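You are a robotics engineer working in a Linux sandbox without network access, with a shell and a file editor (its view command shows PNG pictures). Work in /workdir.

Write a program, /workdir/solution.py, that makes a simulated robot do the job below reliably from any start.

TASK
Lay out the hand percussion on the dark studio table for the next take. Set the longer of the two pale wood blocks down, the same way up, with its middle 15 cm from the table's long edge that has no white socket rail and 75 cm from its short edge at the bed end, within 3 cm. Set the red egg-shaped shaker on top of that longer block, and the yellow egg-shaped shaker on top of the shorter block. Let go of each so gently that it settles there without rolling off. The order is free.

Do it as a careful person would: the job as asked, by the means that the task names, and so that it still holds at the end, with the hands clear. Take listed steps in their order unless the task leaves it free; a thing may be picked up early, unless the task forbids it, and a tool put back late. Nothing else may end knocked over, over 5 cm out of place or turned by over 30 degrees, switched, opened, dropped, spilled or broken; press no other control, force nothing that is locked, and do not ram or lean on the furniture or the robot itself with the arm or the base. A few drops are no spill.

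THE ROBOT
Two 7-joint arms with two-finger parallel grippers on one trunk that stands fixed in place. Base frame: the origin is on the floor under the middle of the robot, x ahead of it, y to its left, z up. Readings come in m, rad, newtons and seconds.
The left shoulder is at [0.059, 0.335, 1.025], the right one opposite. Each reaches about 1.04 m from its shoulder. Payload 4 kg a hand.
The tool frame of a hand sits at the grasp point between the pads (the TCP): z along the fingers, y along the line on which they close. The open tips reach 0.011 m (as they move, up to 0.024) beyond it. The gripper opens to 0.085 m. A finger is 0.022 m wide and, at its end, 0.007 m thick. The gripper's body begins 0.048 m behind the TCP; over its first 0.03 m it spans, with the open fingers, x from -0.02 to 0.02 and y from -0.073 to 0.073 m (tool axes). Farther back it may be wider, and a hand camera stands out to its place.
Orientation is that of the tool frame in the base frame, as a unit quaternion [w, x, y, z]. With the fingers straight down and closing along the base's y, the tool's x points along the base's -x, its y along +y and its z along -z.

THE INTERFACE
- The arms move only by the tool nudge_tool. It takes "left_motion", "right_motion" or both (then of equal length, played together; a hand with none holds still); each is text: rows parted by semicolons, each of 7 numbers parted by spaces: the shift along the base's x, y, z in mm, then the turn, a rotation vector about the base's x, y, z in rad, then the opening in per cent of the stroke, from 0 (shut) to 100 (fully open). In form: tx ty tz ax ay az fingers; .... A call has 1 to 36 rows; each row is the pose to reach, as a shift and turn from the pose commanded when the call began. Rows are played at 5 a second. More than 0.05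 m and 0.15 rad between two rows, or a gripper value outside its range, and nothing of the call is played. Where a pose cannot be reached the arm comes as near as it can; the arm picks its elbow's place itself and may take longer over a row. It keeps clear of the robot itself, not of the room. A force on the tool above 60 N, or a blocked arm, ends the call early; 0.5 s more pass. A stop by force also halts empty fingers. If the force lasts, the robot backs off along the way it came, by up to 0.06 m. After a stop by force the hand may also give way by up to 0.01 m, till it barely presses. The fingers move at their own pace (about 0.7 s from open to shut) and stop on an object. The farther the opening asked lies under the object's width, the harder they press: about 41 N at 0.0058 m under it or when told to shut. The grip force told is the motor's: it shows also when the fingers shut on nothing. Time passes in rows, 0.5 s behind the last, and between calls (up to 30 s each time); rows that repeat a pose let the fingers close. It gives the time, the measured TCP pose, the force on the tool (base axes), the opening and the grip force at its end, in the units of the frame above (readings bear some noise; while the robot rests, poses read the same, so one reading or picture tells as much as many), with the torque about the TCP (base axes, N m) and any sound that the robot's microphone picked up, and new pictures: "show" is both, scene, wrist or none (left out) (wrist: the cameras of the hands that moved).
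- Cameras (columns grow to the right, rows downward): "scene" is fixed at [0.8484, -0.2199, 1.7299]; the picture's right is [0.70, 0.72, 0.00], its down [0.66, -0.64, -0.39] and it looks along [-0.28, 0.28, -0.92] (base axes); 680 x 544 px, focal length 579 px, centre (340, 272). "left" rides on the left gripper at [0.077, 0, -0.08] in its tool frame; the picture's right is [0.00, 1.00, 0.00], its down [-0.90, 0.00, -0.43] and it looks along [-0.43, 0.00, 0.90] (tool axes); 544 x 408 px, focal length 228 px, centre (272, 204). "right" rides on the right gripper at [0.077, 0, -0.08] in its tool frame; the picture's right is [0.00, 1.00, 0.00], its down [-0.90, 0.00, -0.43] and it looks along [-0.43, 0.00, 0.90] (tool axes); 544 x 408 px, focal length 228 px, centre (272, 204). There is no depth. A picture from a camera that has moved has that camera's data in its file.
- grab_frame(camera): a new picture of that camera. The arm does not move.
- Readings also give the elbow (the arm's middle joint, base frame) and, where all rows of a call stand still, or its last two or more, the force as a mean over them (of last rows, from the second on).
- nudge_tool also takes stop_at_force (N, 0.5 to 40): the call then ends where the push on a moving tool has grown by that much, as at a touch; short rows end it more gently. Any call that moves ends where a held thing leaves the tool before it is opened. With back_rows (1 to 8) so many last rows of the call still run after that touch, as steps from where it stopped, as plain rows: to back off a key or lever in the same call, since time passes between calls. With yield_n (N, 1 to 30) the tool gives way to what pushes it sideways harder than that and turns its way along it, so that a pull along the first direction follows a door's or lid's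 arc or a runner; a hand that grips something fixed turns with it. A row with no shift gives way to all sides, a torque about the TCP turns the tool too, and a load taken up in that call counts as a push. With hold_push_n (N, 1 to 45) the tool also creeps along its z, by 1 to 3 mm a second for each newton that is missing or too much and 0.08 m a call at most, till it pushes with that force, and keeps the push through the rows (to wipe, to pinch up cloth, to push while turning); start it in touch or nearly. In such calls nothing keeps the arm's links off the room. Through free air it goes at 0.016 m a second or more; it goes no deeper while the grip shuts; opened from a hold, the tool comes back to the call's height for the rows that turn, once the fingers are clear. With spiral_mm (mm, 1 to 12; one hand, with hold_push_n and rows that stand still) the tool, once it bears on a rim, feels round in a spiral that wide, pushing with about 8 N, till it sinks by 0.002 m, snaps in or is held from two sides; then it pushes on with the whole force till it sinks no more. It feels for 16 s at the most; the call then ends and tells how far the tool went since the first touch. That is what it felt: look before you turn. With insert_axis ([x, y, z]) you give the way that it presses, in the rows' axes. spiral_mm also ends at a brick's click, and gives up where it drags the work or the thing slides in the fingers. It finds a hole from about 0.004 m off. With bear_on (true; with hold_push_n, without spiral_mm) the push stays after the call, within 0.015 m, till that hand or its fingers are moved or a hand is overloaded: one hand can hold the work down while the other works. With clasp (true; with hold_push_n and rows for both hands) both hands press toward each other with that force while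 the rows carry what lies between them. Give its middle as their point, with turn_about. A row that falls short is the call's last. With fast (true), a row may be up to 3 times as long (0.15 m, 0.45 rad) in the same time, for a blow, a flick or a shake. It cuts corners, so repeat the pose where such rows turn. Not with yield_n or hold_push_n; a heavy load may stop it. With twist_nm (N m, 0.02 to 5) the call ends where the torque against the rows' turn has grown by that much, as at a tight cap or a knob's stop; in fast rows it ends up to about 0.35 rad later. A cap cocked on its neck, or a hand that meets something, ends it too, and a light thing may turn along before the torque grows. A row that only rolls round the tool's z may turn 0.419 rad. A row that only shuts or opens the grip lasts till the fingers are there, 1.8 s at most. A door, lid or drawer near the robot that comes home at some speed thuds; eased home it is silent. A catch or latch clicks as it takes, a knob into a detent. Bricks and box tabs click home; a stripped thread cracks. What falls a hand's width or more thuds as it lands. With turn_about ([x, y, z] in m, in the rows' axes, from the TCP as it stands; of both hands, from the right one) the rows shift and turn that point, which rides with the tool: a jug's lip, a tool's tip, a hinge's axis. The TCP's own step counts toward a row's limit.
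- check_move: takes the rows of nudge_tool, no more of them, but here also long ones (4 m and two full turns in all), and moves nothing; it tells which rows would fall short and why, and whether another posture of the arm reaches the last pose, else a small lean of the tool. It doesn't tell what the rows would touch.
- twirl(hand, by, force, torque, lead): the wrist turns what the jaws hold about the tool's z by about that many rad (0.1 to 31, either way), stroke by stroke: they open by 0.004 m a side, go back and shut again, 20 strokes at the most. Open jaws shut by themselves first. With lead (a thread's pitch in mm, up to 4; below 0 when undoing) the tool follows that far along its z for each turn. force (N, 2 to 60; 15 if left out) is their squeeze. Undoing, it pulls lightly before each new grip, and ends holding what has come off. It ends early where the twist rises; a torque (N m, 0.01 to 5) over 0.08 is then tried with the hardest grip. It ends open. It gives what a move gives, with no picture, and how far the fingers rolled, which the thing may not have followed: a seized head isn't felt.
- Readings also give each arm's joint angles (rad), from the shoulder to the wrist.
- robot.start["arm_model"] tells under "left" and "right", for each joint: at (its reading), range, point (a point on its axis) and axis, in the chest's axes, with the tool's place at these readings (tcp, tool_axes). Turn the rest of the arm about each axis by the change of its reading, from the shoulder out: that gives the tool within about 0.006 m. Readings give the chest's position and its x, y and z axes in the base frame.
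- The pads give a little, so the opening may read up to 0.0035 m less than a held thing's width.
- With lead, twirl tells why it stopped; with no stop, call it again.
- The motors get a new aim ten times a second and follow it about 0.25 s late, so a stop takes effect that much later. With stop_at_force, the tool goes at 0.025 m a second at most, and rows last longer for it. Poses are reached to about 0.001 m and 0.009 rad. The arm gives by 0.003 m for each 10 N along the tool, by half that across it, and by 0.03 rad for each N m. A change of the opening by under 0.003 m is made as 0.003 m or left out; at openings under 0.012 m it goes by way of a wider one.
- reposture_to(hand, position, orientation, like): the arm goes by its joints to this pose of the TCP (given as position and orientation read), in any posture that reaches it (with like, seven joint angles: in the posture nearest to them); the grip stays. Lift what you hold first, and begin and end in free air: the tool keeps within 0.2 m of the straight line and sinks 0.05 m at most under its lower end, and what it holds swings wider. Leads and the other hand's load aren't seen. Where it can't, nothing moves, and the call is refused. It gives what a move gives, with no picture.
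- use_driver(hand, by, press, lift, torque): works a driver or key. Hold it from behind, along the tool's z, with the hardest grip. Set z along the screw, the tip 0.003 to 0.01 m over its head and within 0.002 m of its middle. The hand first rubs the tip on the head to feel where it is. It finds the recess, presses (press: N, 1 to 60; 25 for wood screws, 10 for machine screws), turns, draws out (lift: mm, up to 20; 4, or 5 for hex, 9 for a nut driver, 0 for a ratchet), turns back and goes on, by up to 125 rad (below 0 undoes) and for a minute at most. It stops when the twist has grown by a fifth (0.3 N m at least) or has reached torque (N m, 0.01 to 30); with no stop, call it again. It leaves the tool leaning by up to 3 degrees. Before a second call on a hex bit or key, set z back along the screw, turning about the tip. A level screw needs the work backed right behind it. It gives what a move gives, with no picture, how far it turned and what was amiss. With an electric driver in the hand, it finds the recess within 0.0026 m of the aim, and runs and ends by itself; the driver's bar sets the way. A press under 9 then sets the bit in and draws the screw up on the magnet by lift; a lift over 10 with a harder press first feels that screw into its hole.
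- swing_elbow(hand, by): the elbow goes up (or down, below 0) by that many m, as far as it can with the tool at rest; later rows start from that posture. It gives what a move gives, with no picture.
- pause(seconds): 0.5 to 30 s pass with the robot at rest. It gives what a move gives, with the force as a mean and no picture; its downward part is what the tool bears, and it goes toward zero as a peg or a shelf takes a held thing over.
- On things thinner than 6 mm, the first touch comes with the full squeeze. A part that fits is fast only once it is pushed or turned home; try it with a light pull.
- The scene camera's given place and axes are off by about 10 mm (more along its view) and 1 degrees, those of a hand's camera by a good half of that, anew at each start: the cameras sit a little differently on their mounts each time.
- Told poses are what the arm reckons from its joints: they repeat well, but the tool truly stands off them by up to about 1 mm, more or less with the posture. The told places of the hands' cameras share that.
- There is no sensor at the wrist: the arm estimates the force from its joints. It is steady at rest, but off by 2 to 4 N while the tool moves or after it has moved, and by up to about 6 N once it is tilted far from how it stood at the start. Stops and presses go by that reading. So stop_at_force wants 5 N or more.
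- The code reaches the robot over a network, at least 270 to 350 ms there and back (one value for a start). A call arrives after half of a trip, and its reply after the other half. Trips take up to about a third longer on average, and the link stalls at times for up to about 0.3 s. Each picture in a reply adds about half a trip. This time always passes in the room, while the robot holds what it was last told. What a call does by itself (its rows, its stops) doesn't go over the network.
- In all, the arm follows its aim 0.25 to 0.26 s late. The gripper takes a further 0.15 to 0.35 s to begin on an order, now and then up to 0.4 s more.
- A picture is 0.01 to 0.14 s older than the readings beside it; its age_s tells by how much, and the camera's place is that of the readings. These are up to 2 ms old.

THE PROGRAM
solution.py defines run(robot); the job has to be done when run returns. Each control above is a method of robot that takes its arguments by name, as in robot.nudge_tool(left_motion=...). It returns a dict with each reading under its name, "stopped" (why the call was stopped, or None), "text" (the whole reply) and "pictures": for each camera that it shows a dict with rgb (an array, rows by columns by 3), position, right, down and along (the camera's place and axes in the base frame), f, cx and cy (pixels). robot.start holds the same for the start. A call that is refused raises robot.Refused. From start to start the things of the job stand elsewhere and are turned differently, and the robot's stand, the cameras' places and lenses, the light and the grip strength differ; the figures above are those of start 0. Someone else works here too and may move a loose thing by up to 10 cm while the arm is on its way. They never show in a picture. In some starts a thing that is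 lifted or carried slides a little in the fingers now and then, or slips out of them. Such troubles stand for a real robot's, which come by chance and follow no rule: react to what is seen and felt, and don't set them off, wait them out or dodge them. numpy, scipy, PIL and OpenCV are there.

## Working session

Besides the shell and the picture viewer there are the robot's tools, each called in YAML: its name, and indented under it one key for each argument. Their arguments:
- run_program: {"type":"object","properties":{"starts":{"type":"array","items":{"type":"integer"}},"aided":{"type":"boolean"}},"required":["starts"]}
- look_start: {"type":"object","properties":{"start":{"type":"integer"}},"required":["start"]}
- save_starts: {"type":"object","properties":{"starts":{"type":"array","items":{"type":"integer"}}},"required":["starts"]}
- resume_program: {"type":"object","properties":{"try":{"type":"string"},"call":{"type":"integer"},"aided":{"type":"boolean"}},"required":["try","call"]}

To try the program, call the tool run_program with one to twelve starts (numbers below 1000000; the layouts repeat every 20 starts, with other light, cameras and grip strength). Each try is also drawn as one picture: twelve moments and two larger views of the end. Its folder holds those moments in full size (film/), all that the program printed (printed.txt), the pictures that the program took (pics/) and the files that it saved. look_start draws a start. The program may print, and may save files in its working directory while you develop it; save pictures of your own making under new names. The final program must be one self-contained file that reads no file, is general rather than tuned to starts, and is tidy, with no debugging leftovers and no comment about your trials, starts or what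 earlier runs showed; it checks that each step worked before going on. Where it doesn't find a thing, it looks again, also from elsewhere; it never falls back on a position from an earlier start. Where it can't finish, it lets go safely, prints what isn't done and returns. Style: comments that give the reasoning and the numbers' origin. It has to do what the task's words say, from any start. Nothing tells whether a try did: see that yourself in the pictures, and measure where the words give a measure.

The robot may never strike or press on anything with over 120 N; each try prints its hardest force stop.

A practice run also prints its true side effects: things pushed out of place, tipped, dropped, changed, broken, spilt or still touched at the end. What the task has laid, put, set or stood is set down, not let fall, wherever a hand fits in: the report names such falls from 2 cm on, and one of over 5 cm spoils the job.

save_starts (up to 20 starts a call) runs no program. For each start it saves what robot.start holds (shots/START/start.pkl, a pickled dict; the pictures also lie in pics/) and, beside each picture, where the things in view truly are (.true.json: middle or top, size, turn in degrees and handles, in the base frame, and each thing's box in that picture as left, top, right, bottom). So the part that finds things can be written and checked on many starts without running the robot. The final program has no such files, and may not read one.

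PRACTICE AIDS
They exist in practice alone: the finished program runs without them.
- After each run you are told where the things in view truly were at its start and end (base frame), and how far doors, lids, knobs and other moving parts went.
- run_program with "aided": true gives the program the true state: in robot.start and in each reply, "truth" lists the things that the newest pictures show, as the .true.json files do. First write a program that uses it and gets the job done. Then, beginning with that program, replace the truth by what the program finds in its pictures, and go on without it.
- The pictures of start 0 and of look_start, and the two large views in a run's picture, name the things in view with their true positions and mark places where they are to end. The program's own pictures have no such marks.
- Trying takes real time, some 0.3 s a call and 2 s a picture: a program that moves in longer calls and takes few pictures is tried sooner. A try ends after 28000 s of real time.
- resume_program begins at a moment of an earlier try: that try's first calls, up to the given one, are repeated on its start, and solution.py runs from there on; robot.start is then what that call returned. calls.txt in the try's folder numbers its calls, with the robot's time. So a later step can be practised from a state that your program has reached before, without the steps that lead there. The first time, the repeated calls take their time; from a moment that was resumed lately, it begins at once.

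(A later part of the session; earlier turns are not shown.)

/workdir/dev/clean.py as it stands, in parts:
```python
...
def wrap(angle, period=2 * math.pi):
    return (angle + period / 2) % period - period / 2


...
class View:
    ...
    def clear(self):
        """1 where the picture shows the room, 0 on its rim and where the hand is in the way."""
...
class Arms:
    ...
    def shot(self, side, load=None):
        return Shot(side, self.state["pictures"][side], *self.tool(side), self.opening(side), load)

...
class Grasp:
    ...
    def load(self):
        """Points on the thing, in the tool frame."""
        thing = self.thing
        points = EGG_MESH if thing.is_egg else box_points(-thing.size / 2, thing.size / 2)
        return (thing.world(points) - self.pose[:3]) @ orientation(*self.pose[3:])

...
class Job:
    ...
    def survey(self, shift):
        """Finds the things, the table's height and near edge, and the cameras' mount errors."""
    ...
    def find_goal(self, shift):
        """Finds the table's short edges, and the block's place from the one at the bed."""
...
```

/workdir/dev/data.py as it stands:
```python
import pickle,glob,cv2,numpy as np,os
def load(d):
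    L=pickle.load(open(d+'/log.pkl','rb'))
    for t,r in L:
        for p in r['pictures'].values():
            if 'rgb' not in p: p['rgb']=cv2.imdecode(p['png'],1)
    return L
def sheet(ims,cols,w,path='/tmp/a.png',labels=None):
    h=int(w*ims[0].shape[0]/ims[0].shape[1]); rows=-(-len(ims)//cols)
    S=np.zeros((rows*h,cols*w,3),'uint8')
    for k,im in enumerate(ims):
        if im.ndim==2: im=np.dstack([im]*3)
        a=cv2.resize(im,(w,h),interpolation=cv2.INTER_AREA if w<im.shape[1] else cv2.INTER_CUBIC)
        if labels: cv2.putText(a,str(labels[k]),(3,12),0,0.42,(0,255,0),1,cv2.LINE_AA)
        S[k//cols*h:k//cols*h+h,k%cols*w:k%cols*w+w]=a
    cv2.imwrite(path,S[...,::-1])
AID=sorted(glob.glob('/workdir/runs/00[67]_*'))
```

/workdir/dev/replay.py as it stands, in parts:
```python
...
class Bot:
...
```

run_program:
  starts: [215,301,303,306,308,309,310,312,313,314,318,319]

```text
start 215: the program ran to its end; ended at 208 s after 77 calls; force stops 0; side effects: none; picture: runs/018_start215/film.png
truly, at the start (base frame, m): wood block middle [0.778, -0.235, 0.746], turned 20.0 degrees; studio table front top [0.78, 0.01, 0.725], turned 0.0 degrees; egg shaker middle [0.898, -0.133, 0.752], turned 164.0 degrees; egg shaker middle [0.785, 0.198, 0.752], turned -103.0 degrees; wood block middle [0.688, 0.454, 0.746], turned -117.0 degrees; egg shaker middle [0.72, 0.13, 0.752], turned 0.0 degrees
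truly, at the end (base frame, m): wood block middle [0.801, 0.019, 0.746], turned 20.0 degrees; studio table front top [0.78, 0.01, 0.725], turned 0.0 degrees; egg shaker middle [0.801, 0.022, 0.795], turned -152.0 degrees; egg shaker middle [0.687, 0.454, 0.795], turned -103.0 degrees; wood block middle [0.688, 0.454, 0.746], turned -117.0 degrees; egg shaker middle [0.72, 0.13, 0.752], turned 0.0 degrees; rechargeable battery middle [0.947, -0.429, 0.735], turned -90.0 degrees; cassette middle [0.965, 0.39, 0.731], turned -86.0 degrees; rechargeable battery middle [0.975, -0.429, 0.735], turned -90.0 degrees; purple instrument cable plug middle [0.991, -0.335, 0.731], turned -91.0 degrees
truly, parts that move: drum machine step eight button slides from 0 (shut) to 3 (open) mm: -0 at the start, -0 to -0 on the way, -0 at the end; drum machine step seven button slides from 0 (shut) to 3 (open) mm: -0 at the start, -0 to -0 on the way, -0 at the end; practice pad power button slides from 0 (shut) to 3 (open) mm: -0 at the start, -0 to -0 on the way, -0 at the end; drum machine step one button slides from 0 (shut) to 3 (open) mm: -0 at the start, -0 to -0 on the way, -0 at the end; drum machine step two button slides from 0 (shut) to 3 (open) mm: -0 at the start, -0 to -0 on the way, -0 at the end; drum machine step three button slides from 0 (shut) to 3 (open) mm: -0 at the start, -0 to -0 on the way, -0 at the end; drum machine step four button slides from 0 (shut) to 3 (open) mm: -0 at the start, -0 to -0 on the way, -0 at the end; drum machine step five button slides from 0 (shut) to 3 (open) mm: -0 at the start, -0 to -0 on the way, -0 at the end
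done: the yellow egg is on the short block
done: the long block is at its place
done: the red egg is on the long block
t 208.2 calls 78 cpu 11

start 301: the program ran to its end; ended at 210 s after 75 calls; force stops 0; side effects: none; picture: runs/018_start301/film.png
truly, at the start (base frame, m): wood block middle [0.748, -0.313, 0.746], turned 20.0 degrees; studio table front top [0.73, 0.06, 0.725], turned 0.0 degrees; egg shaker middle [0.831, -0.146, 0.752], turned 135.0 degrees; egg shaker middle [0.836, 0.33, 0.752], turned 179.0 degrees; wood block middle [0.699, 0.371, 0.746], turned 124.0 degrees; egg shaker middle [0.67, 0.18, 0.752], turned 0.0 degrees
truly, at the end (base frame, m): wood block middle [0.749, 0.071, 0.746], turned 20.0 degrees; studio table front top [0.73, 0.06, 0.725], turned 0.0 degrees; egg shaker middle [0.748, 0.07, 0.795], turned 165.0 degrees; egg shaker middle [0.7, 0.372, 0.795], turned 169.0 degrees; wood block middle [0.699, 0.371, 0.746], turned 124.0 degrees; egg shaker middle [0.67, 0.18, 0.752], turned 0.0 degrees; rechargeable battery middle [0.897, -0.379, 0.735], turned -90.0 degrees; rechargeable battery middle [0.925, -0.379, 0.735], turned -90.0 degrees; red patch cable plug middle [0.929, 0.286, 0.729], turned -91.0 degrees; cassette middle [0.915, 0.44, 0.731], turned -86.0 degrees; parts tray middle [0.925, -0.41, 0.734], turned -90.0 degrees; nine volt battery middle [0.925, -0.445, 0.737], turned 0.0 degrees; purple instrument cable plug middle [0.941, -0.285, 0.731], turned -91.0 degrees; red patch cable plug middle [0.929, 0.234, 0.729], turned 90.0 degrees; alkaline battery middle [0.953, -0.379, 0.735], turned -90.0 degrees; purple instrument cable plug middle [0.941, -0.215, 0.731], turned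 91.0 degrees
truly, parts that move: drum machine step eight button slides from 0 (shut) to 3 (open) mm: -0 at the start, -0 to -0 on the way, -0 at the end; drum machine step seven button slides from 0 (shut) to 3 (open) mm: -0 at the start, -0 to -0 on the way, -0 at the end; drum machine step three button slides from 0 (shut) to 3 (open) mm: -0 at the start, -0 to -0 on the way, -0 at the end; drum machine step four button slides from 0 (shut) to 3 (open) mm: -0 at the start, -0 to -0 on the way, -0 at the end; drum machine step two button slides from 0 (shut) to 3 (open) mm: -0 at the start, -0 to -0 on the way, -0 at the end; drum machine step five button slides from 0 (shut) to 3 (open) mm: -0 at the start, -0 to -0 on the way, -0 at the end; drum machine step one button slides from 0 (shut) to 3 (open) mm: -0 at the start, -0 to -0 on the way, -0 at the end; practice pad power button slides from 0 (shut) to 3 (open) mm: -0 at the start, -0 to -0 on the way, -0 at the end
done: the yellow egg is on the short block
done: the long block is at its place
done: the red egg is on the long block
t 210.3 calls 76 cpu 13

start 303: the program ran to its end; ended at 224 s after 89 calls; force stops 0; side effects: none; picture: runs/018_start303/film.png
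truly, at the start (base frame, m): wood block middle [0.762, -0.239, 0.746], turned 20.0 degrees; studio table front top [0.78, 0.01, 0.725], turned 0.0 degrees; egg shaker middle [0.705, -0.129, 0.752], turned 160.0 degrees; egg shaker middle [0.888, 0.145, 0.752], turned -84.0 degrees; wood block middle [0.862, 0.385, 0.746], turned -110.0 degrees; egg shaker middle [0.72, 0.13, 0.752], turned 0.0 degrees
truly, at the end (base frame, m): wood block middle [0.801, 0.017, 0.746], turned 19.0 degrees; studio table front top [0.78, 0.01, 0.725], turned 0.0 degrees; egg shaker middle [0.801, 0.016, 0.795], turned -177.0 degrees; egg shaker middle [0.862, 0.385, 0.795], turned -83.0 degrees; wood block middle [0.862, 0.385, 0.746], turned -110.0 degrees; egg shaker middle [0.72, 0.13, 0.752], turned 0.0 degrees; rechargeable battery middle [0.947, -0.429, 0.735], turned -90.0 degrees; cassette middle [0.965, 0.39, 0.731], turned -86.0 degrees; rechargeable battery middle [0.975, -0.429, 0.735], turned -90.0 degrees; purple instrument cable plug middle [0.991, -0.335, 0.731], turned -91.0 degrees; drum machine step eight button middle [0.973, 0.512, 0.768], slid to -0.0 (shut 0.0, open 0.003)
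truly, parts that move: drum machine step eight button slides from 0 (shut) to 3 (open) mm: -0 at the start, -0 to -0 on the way, -0 at the end; drum machine step seven button slides from 0 (shut) to 3 (open) mm: -0 at the start, -0 to -0 on the way, -0 at the end; drum machine step six button slides from 0 (shut) to 3 (open) mm: -0 at the start, -0 to -0 on the way, -0 at the end; drum machine fill button slides from 0 (shut) to 3 (open) mm: -0 at the start, -0 to -0 on the way, -0 at the end; practice pad power button slides from 0 (shut) to 3 (open) mm: -0 at the start, -0 to -0 on the way, -0 at the end; drum machine step one button slides from 0 (shut) to 3 (open) mm: -0 at the start, -0 to -0 on the way, -0 at the end; drum machine step two button slides from 0 (shut) to 3 (open) mm: -0 at the start, -0 to -0 on the way, -0 at the end; drum machine step three button slides from 0 (shut) to 3 (open) mm: -0 at the start, -0 to -0 on the way, -0 at the end
   STOP 127.3 ['transfer', 'bring', 'carry'] stopped in row 12 (right hand): the held thing left the tool; the commanded pose is now the measured one
the long block is not in the fingers
done: the yellow egg is on the short block
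done: the long block is at its place
done: the red egg is on the long block
t 223.3 calls 90 cpu 11

start 306: the program ran to its end; ended at 237 s after 95 calls; force stops 0; side effects: none; picture: runs/018_start306/film.png
truly, at the start (base frame, m): wood block middle [0.696, -0.202, 0.746], turned 20.0 degrees; studio table front top [0.73, 0.06, 0.725], turned 0.0 degrees; egg shaker middle [0.814, -0.07, 0.752], turned 104.0 degrees; egg shaker middle [0.79, 0.281, 0.752], turned -79.0 degrees; wood block middle [0.643, 0.395, 0.746], turned 76.0 degrees; egg shaker middle [0.67, 0.18, 0.752], turned 0.0 degrees
truly, at the end (base frame, m): wood block middle [0.75, 0.07, 0.746], turned 26.0 degrees; studio table front top [0.73, 0.06, 0.725], turned 0.0 degrees; egg shaker middle [0.75, 0.072, 0.795], turned 115.0 degrees; egg shaker middle [0.642, 0.396, 0.795], turned -79.0 degrees; wood block middle [0.643, 0.395, 0.746], turned 76.0 degrees; egg shaker middle [0.67, 0.18, 0.752], turned 0.0 degrees; rechargeable battery middle [0.897, -0.379, 0.735], turned -90.0 degrees; rechargeable battery middle [0.925, -0.379, 0.735], turned -90.0 degrees; red patch cable plug middle [0.929, 0.286, 0.729], turned -91.0 degrees; parts tray middle [0.925, -0.41, 0.734], turned -90.0 degrees; cassette middle [0.915, 0.44, 0.731], turned -86.0 degrees; nine volt battery middle [0.925, -0.445, 0.737], turned 0.0 degrees; purple instrument cable plug middle [0.941, -0.285, 0.731], turned -91.0 degrees; red patch cable plug middle [0.929, 0.234, 0.729], turned 90.0 degrees; alkaline battery middle [0.953, -0.379, 0.735], turned -90.0 degrees; purple instrument cable plug middle [0.941, -0.215, 0.731], turned 91.0 degrees
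truly, parts that move: drum machine step eight button slides from 0 (shut) to 3 (open) mm: -0 at the start, -0 to -0 on the way, -0 at the end; drum machine step seven button slides from 0 (shut) to 3 (open) mm: -0 at the start, -0 to -0 on the way, -0 at the end; drum machine step three button slides from 0 (shut) to 3 (open) mm: -0 at the start, -0 to -0 on the way, -0 at the end; drum machine step four button slides from 0 (shut) to 3 (open) mm: -0 at the start, -0 to -0 on the way, -0 at the end; drum machine step two button slides from 0 (shut) to 3 (open) mm: -0 at the start, -0 to -0 on the way, -0 at the end; drum machine step five button slides from 0 (shut) to 3 (open) mm: -0 at the start, -0 to -0 on the way, -0 at the end; drum machine step one button slides from 0 (shut) to 3 (open) mm: -0 at the start, -0 to -0 on the way, -0 at the end; practice pad power button slides from 0 (shut) to 3 (open) mm: -0 at the start, -0 to -0 on the way, -0 at the end
the long block is not where it was
done: the yellow egg is on the short block
done: the long block is at its place
done: the red egg is on the long block
t 236.8 calls 96 cpu 18

start 308: the program ran to its end; ended at 198 s after 76 calls; force stops 0; side effects: none; picture: runs/018_start308/film.png
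truly, at the start (base frame, m): wood block middle [0.722, -0.392, 0.746], turned 20.0 degrees; studio table front top [0.73, 0.01, 0.725], turned 0.0 degrees; egg shaker middle [0.744, -0.195, 0.752], turned 116.0 degrees; egg shaker middle [0.828, 0.21, 0.752], turned -107.0 degrees; wood block middle [0.696, 0.295, 0.746], turned 75.0 degrees; egg shaker middle [0.67, 0.13, 0.752], turned 0.0 degrees
truly, at the end (base frame, m): wood block middle [0.752, 0.019, 0.746], turned 19.0 degrees; studio table front top [0.73, 0.01, 0.725], turned 0.0 degrees; egg shaker middle [0.752, 0.018, 0.795], turned 143.0 degrees; egg shaker middle [0.696, 0.294, 0.795], turned -118.0 degrees; wood block middle [0.696, 0.295, 0.746], turned 75.0 degrees; egg shaker middle [0.67, 0.13, 0.752], turned 0.0 degrees; rechargeable battery middle [0.897, -0.429, 0.735], turned -90.0 degrees; cassette middle [0.915, 0.39, 0.731], turned -86.0 degrees; rechargeable battery middle [0.925, -0.429, 0.735], turned -90.0 degrees; purple instrument cable plug middle [0.941, -0.335, 0.731], turned -91.0 degrees; drum machine step eight button middle [0.923, 0.512, 0.768], slid to -0.0 (shut 0.0, open 0.003); red patch cable plug middle [0.929, 0.236, 0.729], turned -91.0 degrees; purple instrument cable plug middle [0.941, -0.265, 0.731], turned 91.0 degrees; parts tray middle [0.925, -0.46, 0.734], turned -90.0 degrees; nine volt battery middle [0.925, -0.495, 0.737], turned 0.0 degrees; green patch cable plug middle [0.929, -0.187, 0.729], turned -91.0 degrees
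truly, parts that move: drum machine step eight button slides from 0 (shut) to 3 (open) mm: -0 at the start, -0 to -0 on the way, -0 at the end; drum machine step seven button slides from 0 (shut) to 3 (open) mm: -0 at the start, -0 to -0 on the way, -0 at the end; practice pad power button slides from 0 (shut) to 3 (open) mm: -0 at the start, -0 to -0 on the way, -0 at the end; drum machine step one button slides from 0 (shut) to 3 (open) mm: -0 at the start, -0 to -0 on the way, -0 at the end; drum machine step two button slides from 0 (shut) to 3 (open) mm: -0 at the start, -0 to -0 on the way, -0 at the end; drum machine step three button slides from 0 (shut) to 3 (open) mm: -0 at the start, -0 to -0 on the way, -0 at the end; drum machine step four button slides from 0 (shut) to 3 (open) mm: -0 at the start, -0 to -0 on the way, -0 at the end; drum machine step five button slides from 0 (shut) to 3 (open) mm: -0 at the start, -0 to -0 on the way, -0 at the end
   STOP 141.5 ['transfer', 'put_back', 'carry'] stopped in row 15 (right hand): the force on the tool changed by as much as was asked; the commanded pose now lies on the row's line, as far along as the tool got
the right hand fell short
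done: the yellow egg is on the short block
done: the long block is at its place
done: the red egg is on the long block
t 197.4 calls 77 cpu 13

start 309: the program ran to its end; ended at 196 s after 75 calls; force stops 0; side effects: none; picture: runs/018_start309/film.png
truly, at the start (base frame, m): wood block middle [0.701, -0.285, 0.746], turned 20.0 degrees; studio table front top [0.73, 0.01, 0.725], turned 0.0 degrees; egg shaker middle [0.815, -0.169, 0.752], turned 49.0 degrees; egg shaker middle [0.804, 0.407, 0.752], turned 16.0 degrees; wood block middle [0.685, 0.384, 0.746], turned -40.0 degrees; egg shaker middle [0.67, 0.13, 0.752], turned 0.0 degrees
truly, at the end (base frame, m): wood block middle [0.749, 0.02, 0.746], turned 20.0 degrees; studio table front top [0.73, 0.01, 0.725], turned 0.0 degrees; egg shaker middle [0.75, 0.024, 0.795], turned 50.0 degrees; egg shaker middle [0.686, 0.383, 0.795], turned 26.0 degrees; wood block middle [0.685, 0.384, 0.746], turned -40.0 degrees; egg shaker middle [0.67, 0.13, 0.752], turned 0.0 degrees; rechargeable battery middle [0.897, -0.429, 0.735], turned -90.0 degrees; cassette middle [0.915, 0.39, 0.731], turned -86.0 degrees; rechargeable battery middle [0.925, -0.429, 0.735], turned -90.0 degrees; purple instrument cable plug middle [0.941, -0.335, 0.731], turned -91.0 degrees; drum machine step eight button middle [0.923, 0.512, 0.768], slid to -0.0 (shut 0.0, open 0.003); red patch cable plug middle [0.929, 0.236, 0.729], turned -91.0 degrees; purple instrument cable plug middle [0.941, -0.265, 0.731], turned 91.0 degrees; parts tray middle [0.925, -0.46, 0.734], turned -90.0 degrees; nine volt battery middle [0.925, -0.495, 0.737], turned 0.0 degrees; drum machine step seven button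 middle [0.923, 0.54, 0.768], slid to -0.0 (shut 0.0, open 0.003)
truly, parts that move: drum machine step eight button slides from 0 (shut) to 3 (open) mm: -0 at the start, -0 to -0 on the way, -0 at the end; drum machine step seven button slides from 0 (shut) to 3 (open) mm: -0 at the start, -0 to -0 on the way, -0 at the end; drum machine step six button slides from 0 (shut) to 3 (open) mm: -0 at the start, -0 to -0 on the way, -0 at the end; drum machine step five button slides from 0 (shut) to 3 (open) mm: -0 at the start, -0 to -0 on the way, -0 at the end; practice pad power button slides from 0 (shut) to 3 (open) mm: -0 at the start, -0 to -0 on the way, -0 at the end; drum machine step one button slides from 0 (shut) to 3 (open) mm: -0 at the start, -0 to -0 on the way, -0 at the end; drum machine step two button slides from 0 (shut) to 3 (open) mm: -0 at the start, -0 to -0 on the way, -0 at the end; drum machine step three button slides from 0 (shut) to 3 (open) mm: -0 at the start, -0 to -0 on the way, -0 at the end
done: the yellow egg is on the short block
done: the long block is at its place
done: the red egg is on the long block
t 195.9 calls 76 cpu 10

start 310: the program ran to its end; ended at 162 s after 62 calls; force stops 0; side effects: none; picture: runs/018_start310/film.png
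truly, at the start (base frame, m): wood block middle [0.838, -0.22, 0.746], turned 20.0 degrees; studio table front top [0.78, -0.04, 0.725], turned 0.0 degrees; egg shaker middle [0.672, -0.208, 0.752], turned -28.0 degrees; egg shaker middle [0.825, 0.156, 0.752], turned 109.0 degrees; wood block middle [0.829, 0.484, 0.746], turned 91.0 degrees; egg shaker middle [0.72, 0.08, 0.752], turned 0.0 degrees
truly, at the end (base frame, m): wood block middle [0.798, -0.03, 0.746], turned 20.0 degrees; studio table front top [0.78, -0.04, 0.725], turned 0.0 degrees; egg shaker middle [0.8, -0.029, 0.795], turned 1.0 degrees; egg shaker middle [0.829, 0.483, 0.795], turned 103.0 degrees; wood block middle [0.829, 0.484, 0.746], turned 91.0 degrees; egg shaker middle [0.72, 0.08, 0.752], turned 0.0 degrees; cassette middle [0.965, 0.34, 0.731], turned -86.0 degrees; drum machine step eight button middle [0.973, 0.462, 0.768], slid to -0.0 (shut 0.0, open 0.003); rechargeable battery middle [0.947, -0.479, 0.735], turned -90.0 degrees; drum machine step seven button middle [0.973, 0.49, 0.768], slid to -0.0 (shut 0.0, open 0.003); purple instrument cable plug middle [0.991, -0.315, 0.731], turned 91.0 degrees
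truly, parts that move: drum machine step eight button slides from 0 (shut) to 3 (open) mm: -0 at the start, -0 to -0 on the way, -0 at the end; drum machine step seven button slides from 0 (shut) to 3 (open) mm: -0 at the start, -0 to -0 on the way, -0 at the end; drum machine step six button slides from 0 (shut) to 3 (open) mm: -0 at the start, -0 to -0 on the way, -0 at the end; drum machine step five button slides from 0 (shut) to 3 (open) mm: -0 at the start, -0 to -0 on the way, -0 at the end; drum machine fill button slides from 0 (shut) to 3 (open) mm: -0 at the start, -0 to -0 on the way, -0 at the end; practice pad power button slides from 0 (shut) to 3 (open) mm: -0 at the start, -0 to -0 on the way, -0 at the end; drum machine step one button slides from 0 (shut) to 3 (open) mm: -0 at the start, -0 to -0 on the way, -0 at the end; drum machine step two button slides from 0 (shut) to 3 (open) mm: -0 at the start, -0 to -0 on the way, -0 at the end
done: the yellow egg is on the short block
done: the long block is at its place
done: the red egg is on the long block
t 161.8 calls 63 cpu 12

start 312: the program ran to its end; ended at 226 s after 91 calls; force stops 0; side effects: none; picture: runs/018_start312/film.png
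truly, at the start (base frame, m): wood block middle [0.711, -0.239, 0.746], turned 20.0 degrees; studio table front top [0.68, 0.06, 0.725], turned 0.0 degrees; egg shaker middle [0.681, -0.068, 0.752], turned 152.0 degrees; egg shaker middle [0.647, 0.405, 0.752], turned -164.0 degrees; wood block middle [0.753, 0.48, 0.746], turned 109.0 degrees; egg shaker middle [0.62, 0.18, 0.752], turned 0.0 degrees; red patch cable plug middle [0.879, 0.234, 0.729], turned 90.0 degrees; red patch cable plug middle [0.879, 0.286, 0.729], turned -91.0 degrees; yellow patch cable plug middle [0.879, 0.177, 0.729], turned 91.0 degrees; yellow patch cable plug middle [0.879, 0.093, 0.729], turned -106.0 degrees; cassette middle [0.865, 0.44, 0.731], turned -86.0 degrees; pencil middle [0.924, 0.348, 0.728], turned 2.0 degrees; blue patch cable plug middle [0.879, 0.04, 0.729], turned -91.0 degrees
truly, at the end (base frame, m): wood block middle [0.7, 0.068, 0.746], turned 34.0 degrees; studio table front top [0.68, 0.06, 0.725], turned 0.0 degrees; egg shaker middle [0.7, 0.07, 0.795], turned 148.0 degrees; egg shaker middle [0.753, 0.481, 0.795], turned -159.0 degrees; wood block middle [0.753, 0.48, 0.746], turned 109.0 degrees; egg shaker middle [0.62, 0.18, 0.752], turned 0.0 degrees; rechargeable battery middle [0.847, -0.379, 0.735], turned -90.0 degrees; rechargeable battery middle [0.875, -0.379, 0.735], turned -90.0 degrees; red patch cable plug middle [0.879, 0.286, 0.729], turned -91.0 degrees; parts tray middle [0.875, -0.41, 0.734], turned -90.0 degrees; cassette middle [0.865, 0.44, 0.731], turned -86.0 degrees; purple instrument cable plug middle [0.891, -0.285, 0.731], turned -91.0 degrees; nine volt battery middle [0.875, -0.445, 0.737], turned 0.0 degrees; red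 patch cable plug middle [0.879, 0.234, 0.729], turned 90.0 degrees; alkaline battery middle [0.903, -0.379, 0.735], turned -90.0 degrees; purple instrument cable plug middle [0.891, -0.215, 0.731], turned 91.0 degrees
truly, parts that move: drum machine step eight button slides from 0 (shut) to 3 (open) mm: -0 at the start, -0 to -0 on the way, -0 at the end; drum machine step seven button slides from 0 (shut) to 3 (open) mm: -0 at the start, -0 to -0 on the way, -0 at the end; drum machine step six button slides from 0 (shut) to 3 (open) mm: -0 at the start, -0 to -0 on the way, -0 at the end; drum machine fill button slides from 0 (shut) to 3 (open) mm: -0 at the start, -0 to -0 on the way, -0 at the end; drum machine step five button slides from 0 (shut) to 3 (open) mm: -0 at the start, -0 to -0 on the way, -0 at the end; drum machine step four button slides from 0 (shut) to 3 (open) mm: -0 at the start, -0 to -0 on the way, -0 at the end; drum machine step three button slides from 0 (shut) to 3 (open) mm: -0 at the start, -0 to -0 on the way, -0 at the end; drum machine step two button slides from 0 (shut) to 3 (open) mm: -0 at the start, -0 to -0 on the way, -0 at the end
   STOP 130.7 ['transfer', 'bring', 'carry'] stopped in row 8 (right hand): the held thing left the tool; the commanded pose is now the measured one
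the long block is not in the fingers
done: the yellow egg is on the short block
done: the long block is at its place
done: the red egg is on the long block
t 226.1 calls 92 cpu 12

start 313: the program ran to its end; ended at 160 s after 60 calls; force stops 0; side effects: none; picture: runs/018_start313/film.png
truly, at the start (base frame, m): wood block middle [0.733, -0.065, 0.746], turned 20.0 degrees; studio table front top [0.78, 0.06, 0.725], turned 0.0 degrees; egg shaker middle [0.865, -0.148, 0.752], turned 146.0 degrees; egg shaker middle [0.669, 0.083, 0.752], turned -15.0 degrees; wood block middle [0.807, 0.456, 0.746], turned -108.0 degrees; egg shaker middle [0.72, 0.18, 0.752], turned 0.0 degrees
truly, at the end (base frame, m): wood block middle [0.802, 0.069, 0.746], turned 20.0 degrees; studio table front top [0.78, 0.06, 0.725], turned 0.0 degrees; egg shaker middle [0.803, 0.068, 0.795], turned 146.0 degrees; egg shaker middle [0.808, 0.456, 0.795], turned -16.0 degrees; wood block middle [0.807, 0.456, 0.746], turned -107.0 degrees; egg shaker middle [0.72, 0.18, 0.752], turned 0.0 degrees; rechargeable battery middle [0.947, -0.379, 0.735], turned -90.0 degrees; rechargeable battery middle [0.975, -0.379, 0.735], turned -90.0 degrees; red patch cable plug middle [0.979, 0.286, 0.729], turned -91.0 degrees; cassette middle [0.965, 0.44, 0.731], turned -86.0 degrees; parts tray middle [0.975, -0.41, 0.734], turned -90.0 degrees; nine volt battery middle [0.975, -0.445, 0.737], turned 0.0 degrees
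truly, parts that move: drum machine step three button slides from 0 (shut) to 3 (open) mm: -0 at the start, -0 to -0 on the way, -0 at the end; drum machine step four button slides from 0 (shut) to 3 (open) mm: -0 at the start, -0 to -0 on the way, -0 at the end; drum machine step two button slides from 0 (shut) to 3 (open) mm: -0 at the start, -0 to -0 on the way, -0 at the end; drum machine step five button slides from 0 (shut) to 3 (open) mm: -0 at the start, -0 to -0 on the way, -0 at the end; drum machine step one button slides from 0 (shut) to 3 (open) mm: -0 at the start, -0 to -0 on the way, -0 at the end; drum machine step six button slides from 0 (shut) to 3 (open) mm: -0 at the start, -0 to -0 on the way, -0 at the end; practice pad power button slides from 0 (shut) to 3 (open) mm: -0 at the start, -0 to -0 on the way, -0 at the end; drum machine step seven button slides from 0 (shut) to 3 (open) mm: -0 at the start, -0 to -0 on the way, -0 at the end
done: the yellow egg is on the short block
done: the long block is at its place
done: the red egg is on the long block
t 160.3 calls 61 cpu 11

start 314: the program ran to its end; ended at 200 s after 76 calls; force stops 0; side effects: none; picture: runs/018_start314/film.png
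truly, at the start (base frame, m): wood block middle [0.685, -0.372, 0.746], turned 20.0 degrees; studio table front top [0.68, 0.01, 0.725], turned 0.0 degrees; egg shaker middle [0.571, -0.199, 0.752], turned -41.0 degrees; egg shaker middle [0.698, 0.373, 0.752], turned 93.0 degrees; wood block middle [0.66, 0.235, 0.746], turned 32.0 degrees; egg shaker middle [0.62, 0.13, 0.752], turned 0.0 degrees; rechargeable battery middle [0.847, -0.429, 0.735], turned -90.0 degrees; purple instrument cable plug middle [0.891, -0.265, 0.731], turned 91.0 degrees; green patch cable plug middle [0.879, -0.187, 0.729], turned -91.0 degrees; purple instrument cable plug middle [0.891, -0.335, 0.731], turned -91.0 degrees; rechargeable battery middle [0.875, -0.429, 0.735], turned -90.0 degrees; green patch cable plug middle [0.879, -0.143, 0.729], turned -92.0 degrees; parts tray middle [0.875, -0.46, 0.734], turned -90.0 degrees; alkaline battery middle [0.903, -0.429, 0.735], turned -90.0 degrees; nine volt battery middle [0.875, -0.495, 0.737], turned 0.0 degrees; blue patch cable plug middle [0.879, -0.07, 0.729], turned -97.0 degrees
truly, at the end (base frame, m): wood block middle [0.699, 0.017, 0.746], turned 21.0 degrees; studio table front top [0.68, 0.01, 0.725], turned 0.0 degrees; egg shaker middle [0.699, 0.019, 0.795], turned -47.0 degrees; egg shaker middle [0.659, 0.235, 0.795], turned 94.0 degrees; wood block middle [0.66, 0.235, 0.746], turned 32.0 degrees; egg shaker middle [0.62, 0.13, 0.752], turned 0.0 degrees; rechargeable battery middle [0.847, -0.429, 0.735], turned -90.0 degrees; cassette middle [0.865, 0.39, 0.731], turned -86.0 degrees; purple instrument cable plug middle [0.891, -0.335, 0.731], turned -91.0 degrees; rechargeable battery middle [0.875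, -0.429, 0.735], turned -90.0 degrees; purple instrument cable plug middle [0.891, -0.265, 0.731], turned 91.0 degrees; red patch cable plug middle [0.879, 0.236, 0.729], turned -91.0 degrees; parts tray middle [0.875, -0.46, 0.734], turned -90.0 degrees; alkaline battery middle [0.903, -0.429, 0.735], turned -90.0 degrees; nine volt battery middle [0.875, -0.495, 0.737], turned 0.0 degrees; green patch cable plug middle [0.879, -0.187, 0.729], turned -91.0 degrees
truly, parts that move: drum machine step eight button slides from 0 (shut) to 3 (open) mm: -0 at the start, -0 to -0 on the way, -0 at the end; drum machine step seven button slides from 0 (shut) to 3 (open) mm: -0 at the start, -0 to -0 on the way, -0 at the end; practice pad power button slides from 0 (shut) to 3 (open) mm: -0 at the start, -0 to -0 on the way, -0 at the end; drum machine step six button slides from 0 (shut) to 3 (open) mm: -0 at the start, -0 to -0 on the way, -0 at the end; drum machine step five button slides from 0 (shut) to 3 (open) mm: -0 at the start, -0 to -0 on the way, -0 at the end; drum machine step four button slides from 0 (shut) to 3 (open) mm: -0 at the start, -0 to -0 on the way, -0 at the end; drum machine step three button slides from 0 (shut) to 3 (open) mm: -0 at the start, -0 to -0 on the way, -0 at the end; drum machine fill button slides from 0 (shut) to 3 (open) mm: -0 at the start, -0 to -0 on the way, -0 at the end
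done: the yellow egg is on the short block
done: the long block is at its place
done: the red egg is on the long block
t 199.5 calls 77 cpu 15

start 318: the program ran to its end; ended at 215 s after 82 calls; force stops 0; side effects: none; picture: runs/018_start318/film.png
truly, at the start (base frame, m): wood block middle [0.769, -0.469, 0.746], turned 20.0 degrees; studio table front top [0.78, -0.04, 0.725], turned 0.0 degrees; egg shaker middle [0.77, -0.293, 0.752], turned 119.0 degrees; egg shaker middle [0.816, 0.173, 0.752], turned 7.0 degrees; wood block middle [0.79, 0.25, 0.746], turned 0.0 degrees; egg shaker middle [0.72, 0.08, 0.752], turned 0.0 degrees
truly, at the end (base frame, m): wood block middle [0.8, -0.027, 0.746], turned 21.0 degrees; studio table front top [0.78, -0.04, 0.725], turned 0.0 degrees; egg shaker middle [0.801, -0.026, 0.795], turned 148.0 degrees; egg shaker middle [0.79, 0.249, 0.795], turned 8.0 degrees; wood block middle [0.79, 0.25, 0.746], turned 0.0 degrees; egg shaker middle [0.72, 0.08, 0.752], turned 0.0 degrees; cassette middle [0.965, 0.34, 0.731], turned -86.0 degrees; drum machine step eight button middle [0.973, 0.462, 0.768], slid to -0.0 (shut 0.0, open 0.003); rechargeable battery middle [0.947, -0.479, 0.735], turned -90.0 degrees; purple instrument cable plug middle [0.991, -0.315, 0.731], turned 91.0 degrees
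truly, parts that move: drum machine step eight button slides from 0 (shut) to 3 (open) mm: -0 at the start, -0 to -0 on the way, -0 at the end; practice pad power button slides from 0 (shut) to 3 (open) mm: -0 at the start, -0 to -0 on the way, -0 at the end; drum machine step seven button slides from 0 (shut) to 3 (open) mm: -0 at the start, -0 to -0 on the way, -0 at the end; drum machine step one button slides from 0 (shut) to 3 (open) mm: -0 at the start, -0 to -0 on the way, -0 at the end; drum machine step two button slides from 0 (shut) to 3 (open) mm: -0 at the start, -0 to -0 on the way, -0 at the end; drum machine step three button slides from 0 (shut) to 3 (open) mm: -0 at the start, -0 to -0 on the way, -0 at the end; drum machine step four button slides from 0 (shut) to 3 (open) mm: -0 at the start, -0 to -0 on the way, -0 at the end; drum machine step five button slides from 0 (shut) to 3 (open) mm: -0 at the start, -0 to -0 on the way, -0 at the end
the long block has moved
the long block has moved
done: the yellow egg is on the short block
done: the long block is at its place
done: the red egg is on the long block
t 214.6 calls 83 cpu 13

start 319: the program ran to its end; ended at 196 s after 75 calls; force stops 0; side effects: none; picture: runs/018_start319/film.png
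truly, at the start (base frame, m): wood block middle [0.756, -0.341, 0.746], turned 20.0 degrees; studio table front top [0.73, 0.01, 0.725], turned 0.0 degrees; egg shaker middle [0.72, -0.241, 0.752], turned -107.0 degrees; egg shaker middle [0.86, 0.152, 0.752], turned -103.0 degrees; wood block middle [0.689, 0.314, 0.746], turned 135.0 degrees; egg shaker middle [0.67, 0.13, 0.752], turned 0.0 degrees; green patch cable plug middle [0.929, -0.187, 0.729], turned -91.0 degrees; purple instrument cable plug middle [0.941, -0.265, 0.731], turned 91.0 degrees; green patch cable plug middle [0.929, -0.143, 0.729], turned -92.0 degrees; rechargeable battery middle [0.897, -0.429, 0.735], turned -90.0 degrees; purple instrument cable plug middle [0.941, -0.335, 0.731], turned -91.0 degrees
truly, at the end (base frame, m): wood block middle [0.753, 0.017, 0.746], turned 19.0 degrees; studio table front top [0.73, 0.01, 0.725], turned 0.0 degrees; egg shaker middle [0.755, 0.017, 0.795], turned -97.0 degrees; egg shaker middle [0.69, 0.314, 0.795], turned -113.0 degrees; wood block middle [0.689, 0.314, 0.746], turned 135.0 degrees; egg shaker middle [0.67, 0.13, 0.752], turned 0.0 degrees; rechargeable battery middle [0.897, -0.429, 0.735], turned -90.0 degrees; cassette middle [0.915, 0.39, 0.731], turned -86.0 degrees; rechargeable battery middle [0.925, -0.429, 0.735], turned -90.0 degrees; purple instrument cable plug middle [0.941, -0.335, 0.731], turned -91.0 degrees; drum machine step eight button middle [0.923, 0.512, 0.768], slid to -0.0 (shut 0.0, open 0.003); purple instrument cable plug middle [0.941, -0.265, 0.731], turned 91.0 degrees; red patch cable plug middle [0.929, 0.236, 0.729], turned -91.0 degrees; parts tray middle [0.925, -0.46, 0.734], turned -90.0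 degrees; drum machine step seven button middle [0.923, 0.54, 0.768], slid to -0.0 (shut 0.0, open 0.003); nine volt battery middle [0.925, -0.495, 0.737], turned 0.0 degrees
truly, parts that move: drum machine step eight button slides from 0 (shut) to 3 (open) mm: -0 at the start, -0 to -0 on the way, -0 at the end; drum machine step seven button slides from 0 (shut) to 3 (open) mm: -0 at the start, -0 to -0 on the way, -0 at the end; practice pad power button slides from 0 (shut) to 3 (open) mm: -0 at the start, -0 to -0 on the way, -0 at the end; drum machine step one button slides from 0 (shut) to 3 (open) mm: -0 at the start, -0 to -0 on the way, -0 at the end; drum machine step two button slides from 0 (shut) to 3 (open) mm: -0 at the start, -0 to -0 on the way, -0 at the end; drum machine step three button slides from 0 (shut) to 3 (open) mm: -0 at the start, -0 to -0 on the way, -0 at the end; drum machine step four button slides from 0 (shut) to 3 (open) mm: -0 at the start, -0 to -0 on the way, -0 at the end; drum machine step five button slides from 0 (shut) to 3 (open) mm: -0 at the start, -0 to -0 on the way, -0 at the end
done: the yellow egg is on the short block
done: the long block is at its place
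done: the red egg is on the long block
t 196.1 calls 76 cpu 15
```

```bash
cd /workdir/dev && python replay.py c 018_start308 44 60 | cut -c1-150; echo; python replay.py c 018_start306 38 62 | cut -c1-110
```

```text
44 120.3 step/transfer/approach r rows 13 [0.7185, -0.3927, 0.754] 19.0 25.0 F [-0.2, -0.8, 1.5] 0.0851 0.1 
45 122.0 tep/transfer/take_hold/fingers r rows 1 [0.7186, -0.3927, 0.7545] 18.9 24.7 F [-0.6, -0.8, 1.5] 0.0644 0.0 
46 124.1 tep/transfer/take_hold/fingers r rows 3 [0.7187, -0.393, 0.7546] 18.9 24.7 F [-0.5, -0.5, 1.7] 0.0599 21.7 
47 125.7 tep/transfer/take_hold/fingers r rows 1 [0.7186, -0.3931, 0.7546] 18.9 24.7 F [-0.2, -1.0, 2.3] 0.0599 34.9 
48 126.7 tep/transfer/take_hold/fingers r rows 1 [0.7187, -0.393, 0.7546] 18.9 24.7 F [-0.3, -2.2, 1.9] 0.0599 35.1 
49 128.2 step/transfer/bring/carry r rows 3 [0.7185, -0.3929, 0.7941] 19.0 24.7 F [-0.3, -0.9, -0.9] 0.0599 35.2 
50 132.6 step/transfer/bring/carry r rows 18 [0.7476, 0.0169, 0.795] 19.3 25.2 F [0.5, -0.9, -1.9] 0.0599 35.0 
51 133.9 step/transfer/bring/carry r rows 1 [0.7478, 0.0165, 0.7939] 18.8 24.7 F [0.5, -1.3, -1.8] 0.0599 35.5 
52 136.2 step/transfer/touch_down/carry r rows 7 [0.7498, 0.0172, 0.767] 19.3 25.1 F [2.7, -0.4, 5.0] 0.0599 34.7 
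53 137.6 transfer/put_back/bring/carry r rows 2 [0.748, 0.0164, 0.7894] 19.3 25.1 F [-0.4, -0.2, -1.7] 0.0599 34.6 
54 141.5 step/transfer/put_back/carry r rows 23 [0.7485, 0.0175, 0.7671] 19.2 25.2 F [-1.0, -0.2, -0.7] 0.0599 35.6 stopped in row 15 (right hand): th
55 143.7 step/transfer/withdraw/fingers r rows 5 [0.7487, 0.017, 0.7662] 19.2 25.2 F [-0.1, -0.9, 0.8] 0.0851 0.1 
56 146.2 step/transfer/withdraw/rise r rows 8 [0.7483, 0.0172, 0.8866] 19.4 25.2 F [1.0, -1.4, -0.6] 0.0851 0.1 
57 147.8 step/find r rows 4 [0.6684, 0.0177, 0.8903] -0.1 25.2 F [1.0, 0.3, 2.3] 0.0851 0.1 
58 151.9 tep/transfer/approach/stand_by r rows 10 [0.6394, -0.3329, 1.0152] 0.1 25.1 F [0.6, -1.5, 1.2] 0.0851 0.0 
59 154.6 step/transfer/approach r rows 8 [0.7456, -0.5242, 0.8825] -20.0 24.6 F [-0.6, -1.3, 0.6] 0.0684 0.1 
60 155.9 step/transfer/approach r rows 1 [0.7476, -0.5222, 0.8842] -20.0 25.1 F [-0.7, -1.8, 0.6] 0.0684 0.1 

38 104.5 step/find r rows 4 [0.6671, -0.3104, 0.8904] -0.0 25.1 F [-2.7, 0.8, 1.2] 0.0688 0.0 
39 106.4 tep/transfer/approach/stand_by r rows 4 [0.6402, -0.3355, 1.0157] 0.0 25.0 F [-0.4, -0.5, -0.5] 0.068
40 108.4 step/transfer/approach r rows 6 [0.6924, -0.2025, 0.879] 19.9 24.8 F [-3.4, -0.5, 0.5] 0.0851 0.1 
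41 109.7 step/transfer/approach r rows 1 [0.6928, -0.202, 0.88] 19.8 24.9 F [-2.1, -1.2, 1.2] 0.0851 0.0 
42 111.3 step/transfer/approach r rows 4 [0.6916, -0.2017, 0.8139] 19.3 24.9 F [-2.7, 0.0, -0.5] 0.0851 0.1 
43 114.5 rise r rows 5 [0.6919, -0.2023, 0.8863] 19.3 25.0 F [-0.4, -0.3, -1.5] 0.0851 0.0 
44 116.1 step/find r rows 4 [0.615, -0.2007, 0.8907] 0.1 25.2 F [-0.4, 0.9, -0.3] 0.0851 0.0 
45 119.2 tep/transfer/approach/stand_by r rows 5 [0.64, -0.3344, 1.0152] 0.2 24.8 F [-1.8, -0.1, -0.9] 0.0851 
46 122.5 step/transfer/approach r rows 12 [0.7488, -0.311, 0.8819] -69.8 10.2 F [0.4, -2.6, 0.2] 0.0685 0.2 
47 123.9 step/transfer/approach r rows 1 [0.7488, -0.3096, 0.8842] -70.3 9.7 F [-2.0, -3.1, -1.3] 0.0685 0.1 
48 125.7 step/transfer/approach r rows 4 [0.7484, -0.3113, 0.8185] -70.0 10.2 F [0.3, -0.1, -0.6] 0.0685 0.1 
49 130.6 step/transfer/approach r rows 14 [0.7493, -0.3099, 0.7586] -70.0 10.2 F [0.9, -1.6, -0.1] 0.0685 0.0 
50 132.2 tep/transfer/take_hold/fingers r rows 1 [0.7495, -0.31, 0.7589] -70.0 10.0 F [0.8, -1.6, 0.1] 0.0464 
51 134.1 tep/transfer/take_hold/fingers r rows 3 [0.7498, -0.3099, 0.7592] -70.0 10.0 F [0.6, -1.6, -0.1] 0.04
52 135.5 step/transfer/bring/carry r rows 3 [0.7493, -0.31, 0.7982] -70.0 10.2 F [1.7, -2.3, -1.9] 0.0416 19.9
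53 137.2 step/transfer/bring/carry r rows 4 [0.7501, -0.3686, 0.7979] -69.9 9.9 F [-0.2, -1.0, -1.7] 0.0416 19
54 138.4 step/transfer/bring/carry r rows 1 [0.7493, -0.3692, 0.7996] -70.0 9.9 F [-0.8, -1.1, -0.5] 0.0416 19
55 140.7 step/transfer/touch_down/carry r rows 7 [0.7501, -0.3692, 0.7664] -70.0 10.1 F [0.8, -0.4, 0.7] 0.041
56 144.1 step/transfer/touch_down/carry r rows 20 [0.7499, -0.3696, 0.7593] -70.0 10.2 F [0.4, -1.6, -0.3] 0.0
57 146.6 step/transfer/withdraw/fingers r rows 5 [0.75, -0.3697, 0.7593] -70.0 10.2 F [0.1, -1.8, -0.1] 0.0688
58 149.2 step/transfer/withdraw/rise r rows 9 [0.7496, -0.3691, 0.8857] -70.0 9.9 F [0.0, -0.8, -1.4] 0.0688 0
59 152.4 step/find r rows 12 [0.6701, -0.3693, 0.8907] -0.2 25.1 F [-0.7, -1.7, -0.5] 0.0688 0.0 
60 154.6 tep/transfer/approach/stand_by r rows 4 [0.6396, -0.3353, 1.0155] 0.2 25.1 F [-1.8, -0.2, -0.4] 0.068
61 156.8 step/transfer/approach r rows 6 [0.7059, -0.2571, 0.8782] 15.4 20.1 F [-2.6, -0.8, 0.3] 0.0851 0.0 
62 158.1 step/transfer/approach r rows 1 [0.7057, -0.2583, 0.8801] 16.5 19.5 F [-0.4, 0.3, -0.8] 0.0851 0.1 
```

```bash
cd /workdir/dev && cat > /tmp/bed.py <<'E'
import sys,glob; sys.path.insert(0,'/workdir/dev')
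import clean as C
from replay import *
cb=C.colours_beside; out=[]
def spy(edge,views,level,offsets,span):
    r=cb(edge,views,level,offsets,span)
    if offsets[0]>0:
        hue,sat,_=r; out.append('%s y %.3f red %.2f hue %.0f n %d'%(views[0].shot.side[0],edge.point[1],np.mean((abs(wrap(hue,360))<17)&(sat>.2)),np.median(wrap(hue,360)),hue.size))
    return r
C.colours_beside=spy
for d in sorted(glob.glob('/workdir/runs/01[68]_*')):
    L=pickle.load(open(d+'/log.pkl','rb'))[:12]
    for t,k,r in L:
        for p in r['pictures'].values(): p['rgb']=cv2.imdecode(p['png'],1)
    job=Job(Bot(L)); out.clear(); job.survey(0.0); job.find_goal(0.0); print(d[-3:],' | '.join(out))
E
python /tmp/bed.py; awk 'length>100{print FNR": "$0}' clean.py
```

```text
202 l y 0.822 red 0.77 hue 3 n 390 | r y -0.702 red 0.02 hue 29 n 390
204 l y 0.818 red 0.77 hue 7 n 390 | r y -0.700 red 0.00 hue 30 n 390
205 l y 0.768 red 0.77 hue 4 n 390 | r y -0.750 red 0.01 hue 32 n 390
215 l y 0.770 red 0.77 hue 5 n 390 | r y -0.748 red 0.01 hue 32 n 390
216 l y 0.772 red 0.80 hue 4 n 390 | r y -0.752 red 0.00 hue 32 n 384
217 l y 0.768 red 0.77 hue 6 n 390 | r y -0.750 red 0.01 hue 31 n 390
215 l y 0.770 red 0.77 hue 5 n 390 | r y -0.748 red 0.01 hue 31 n 390
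301 l y 0.820 red 0.77 hue 6 n 390 | r y -0.700 red 0.02 hue 32 n 390
303 l y 0.768 red 0.77 hue 5 n 390 | r y -0.752 red 0.01 hue 30 n 390
306 l y 0.820 red 0.77 hue 1 n 390 | r y -0.700 red 0.01 hue 30 n 390
308 l y 0.768 red 0.77 hue 6 n 390 | r y -0.750 red 0.01 hue 31 n 390
309 l y 0.770 red 0.77 hue 4 n 390 | r y -0.750 red 0.00 hue 30 n 390
310 l y 0.720 red 0.81 hue 6 n 390 | r y -0.798 red 0.00 hue 30 n 390
312 l y 0.818 red 0.77 hue 3 n 390 | r y -0.700 red 0.02 hue 32 n 390
313 l y 0.818 red 0.80 hue 3 n 390 | r y -0.702 red 0.02 hue 29 n 390
314 l y 0.768 red 0.74 hue 4 n 390 | r y -0.748 red 0.01 hue 33 n 388
318 l y 0.722 red 0.79 hue -1 n 387 | r y -0.798 red 0.00 hue 31 n 385
319 l y 0.768 red 0.76 hue 5 n 384 | r y -0.752 red 0.02 hue 33 n 390
453:         return (sighting.misses(thing, View(sighting.view.shot, mounts[side])) - halo)[sighting.hits]
805:     for side, (headings, width), play, tilt in itertools.product(sides, ways, (0.026, 0.014), TILTS):
1252:         if name == "long block" and ("red egg" in self.things or self.attempt(self.find, "red egg")):
```

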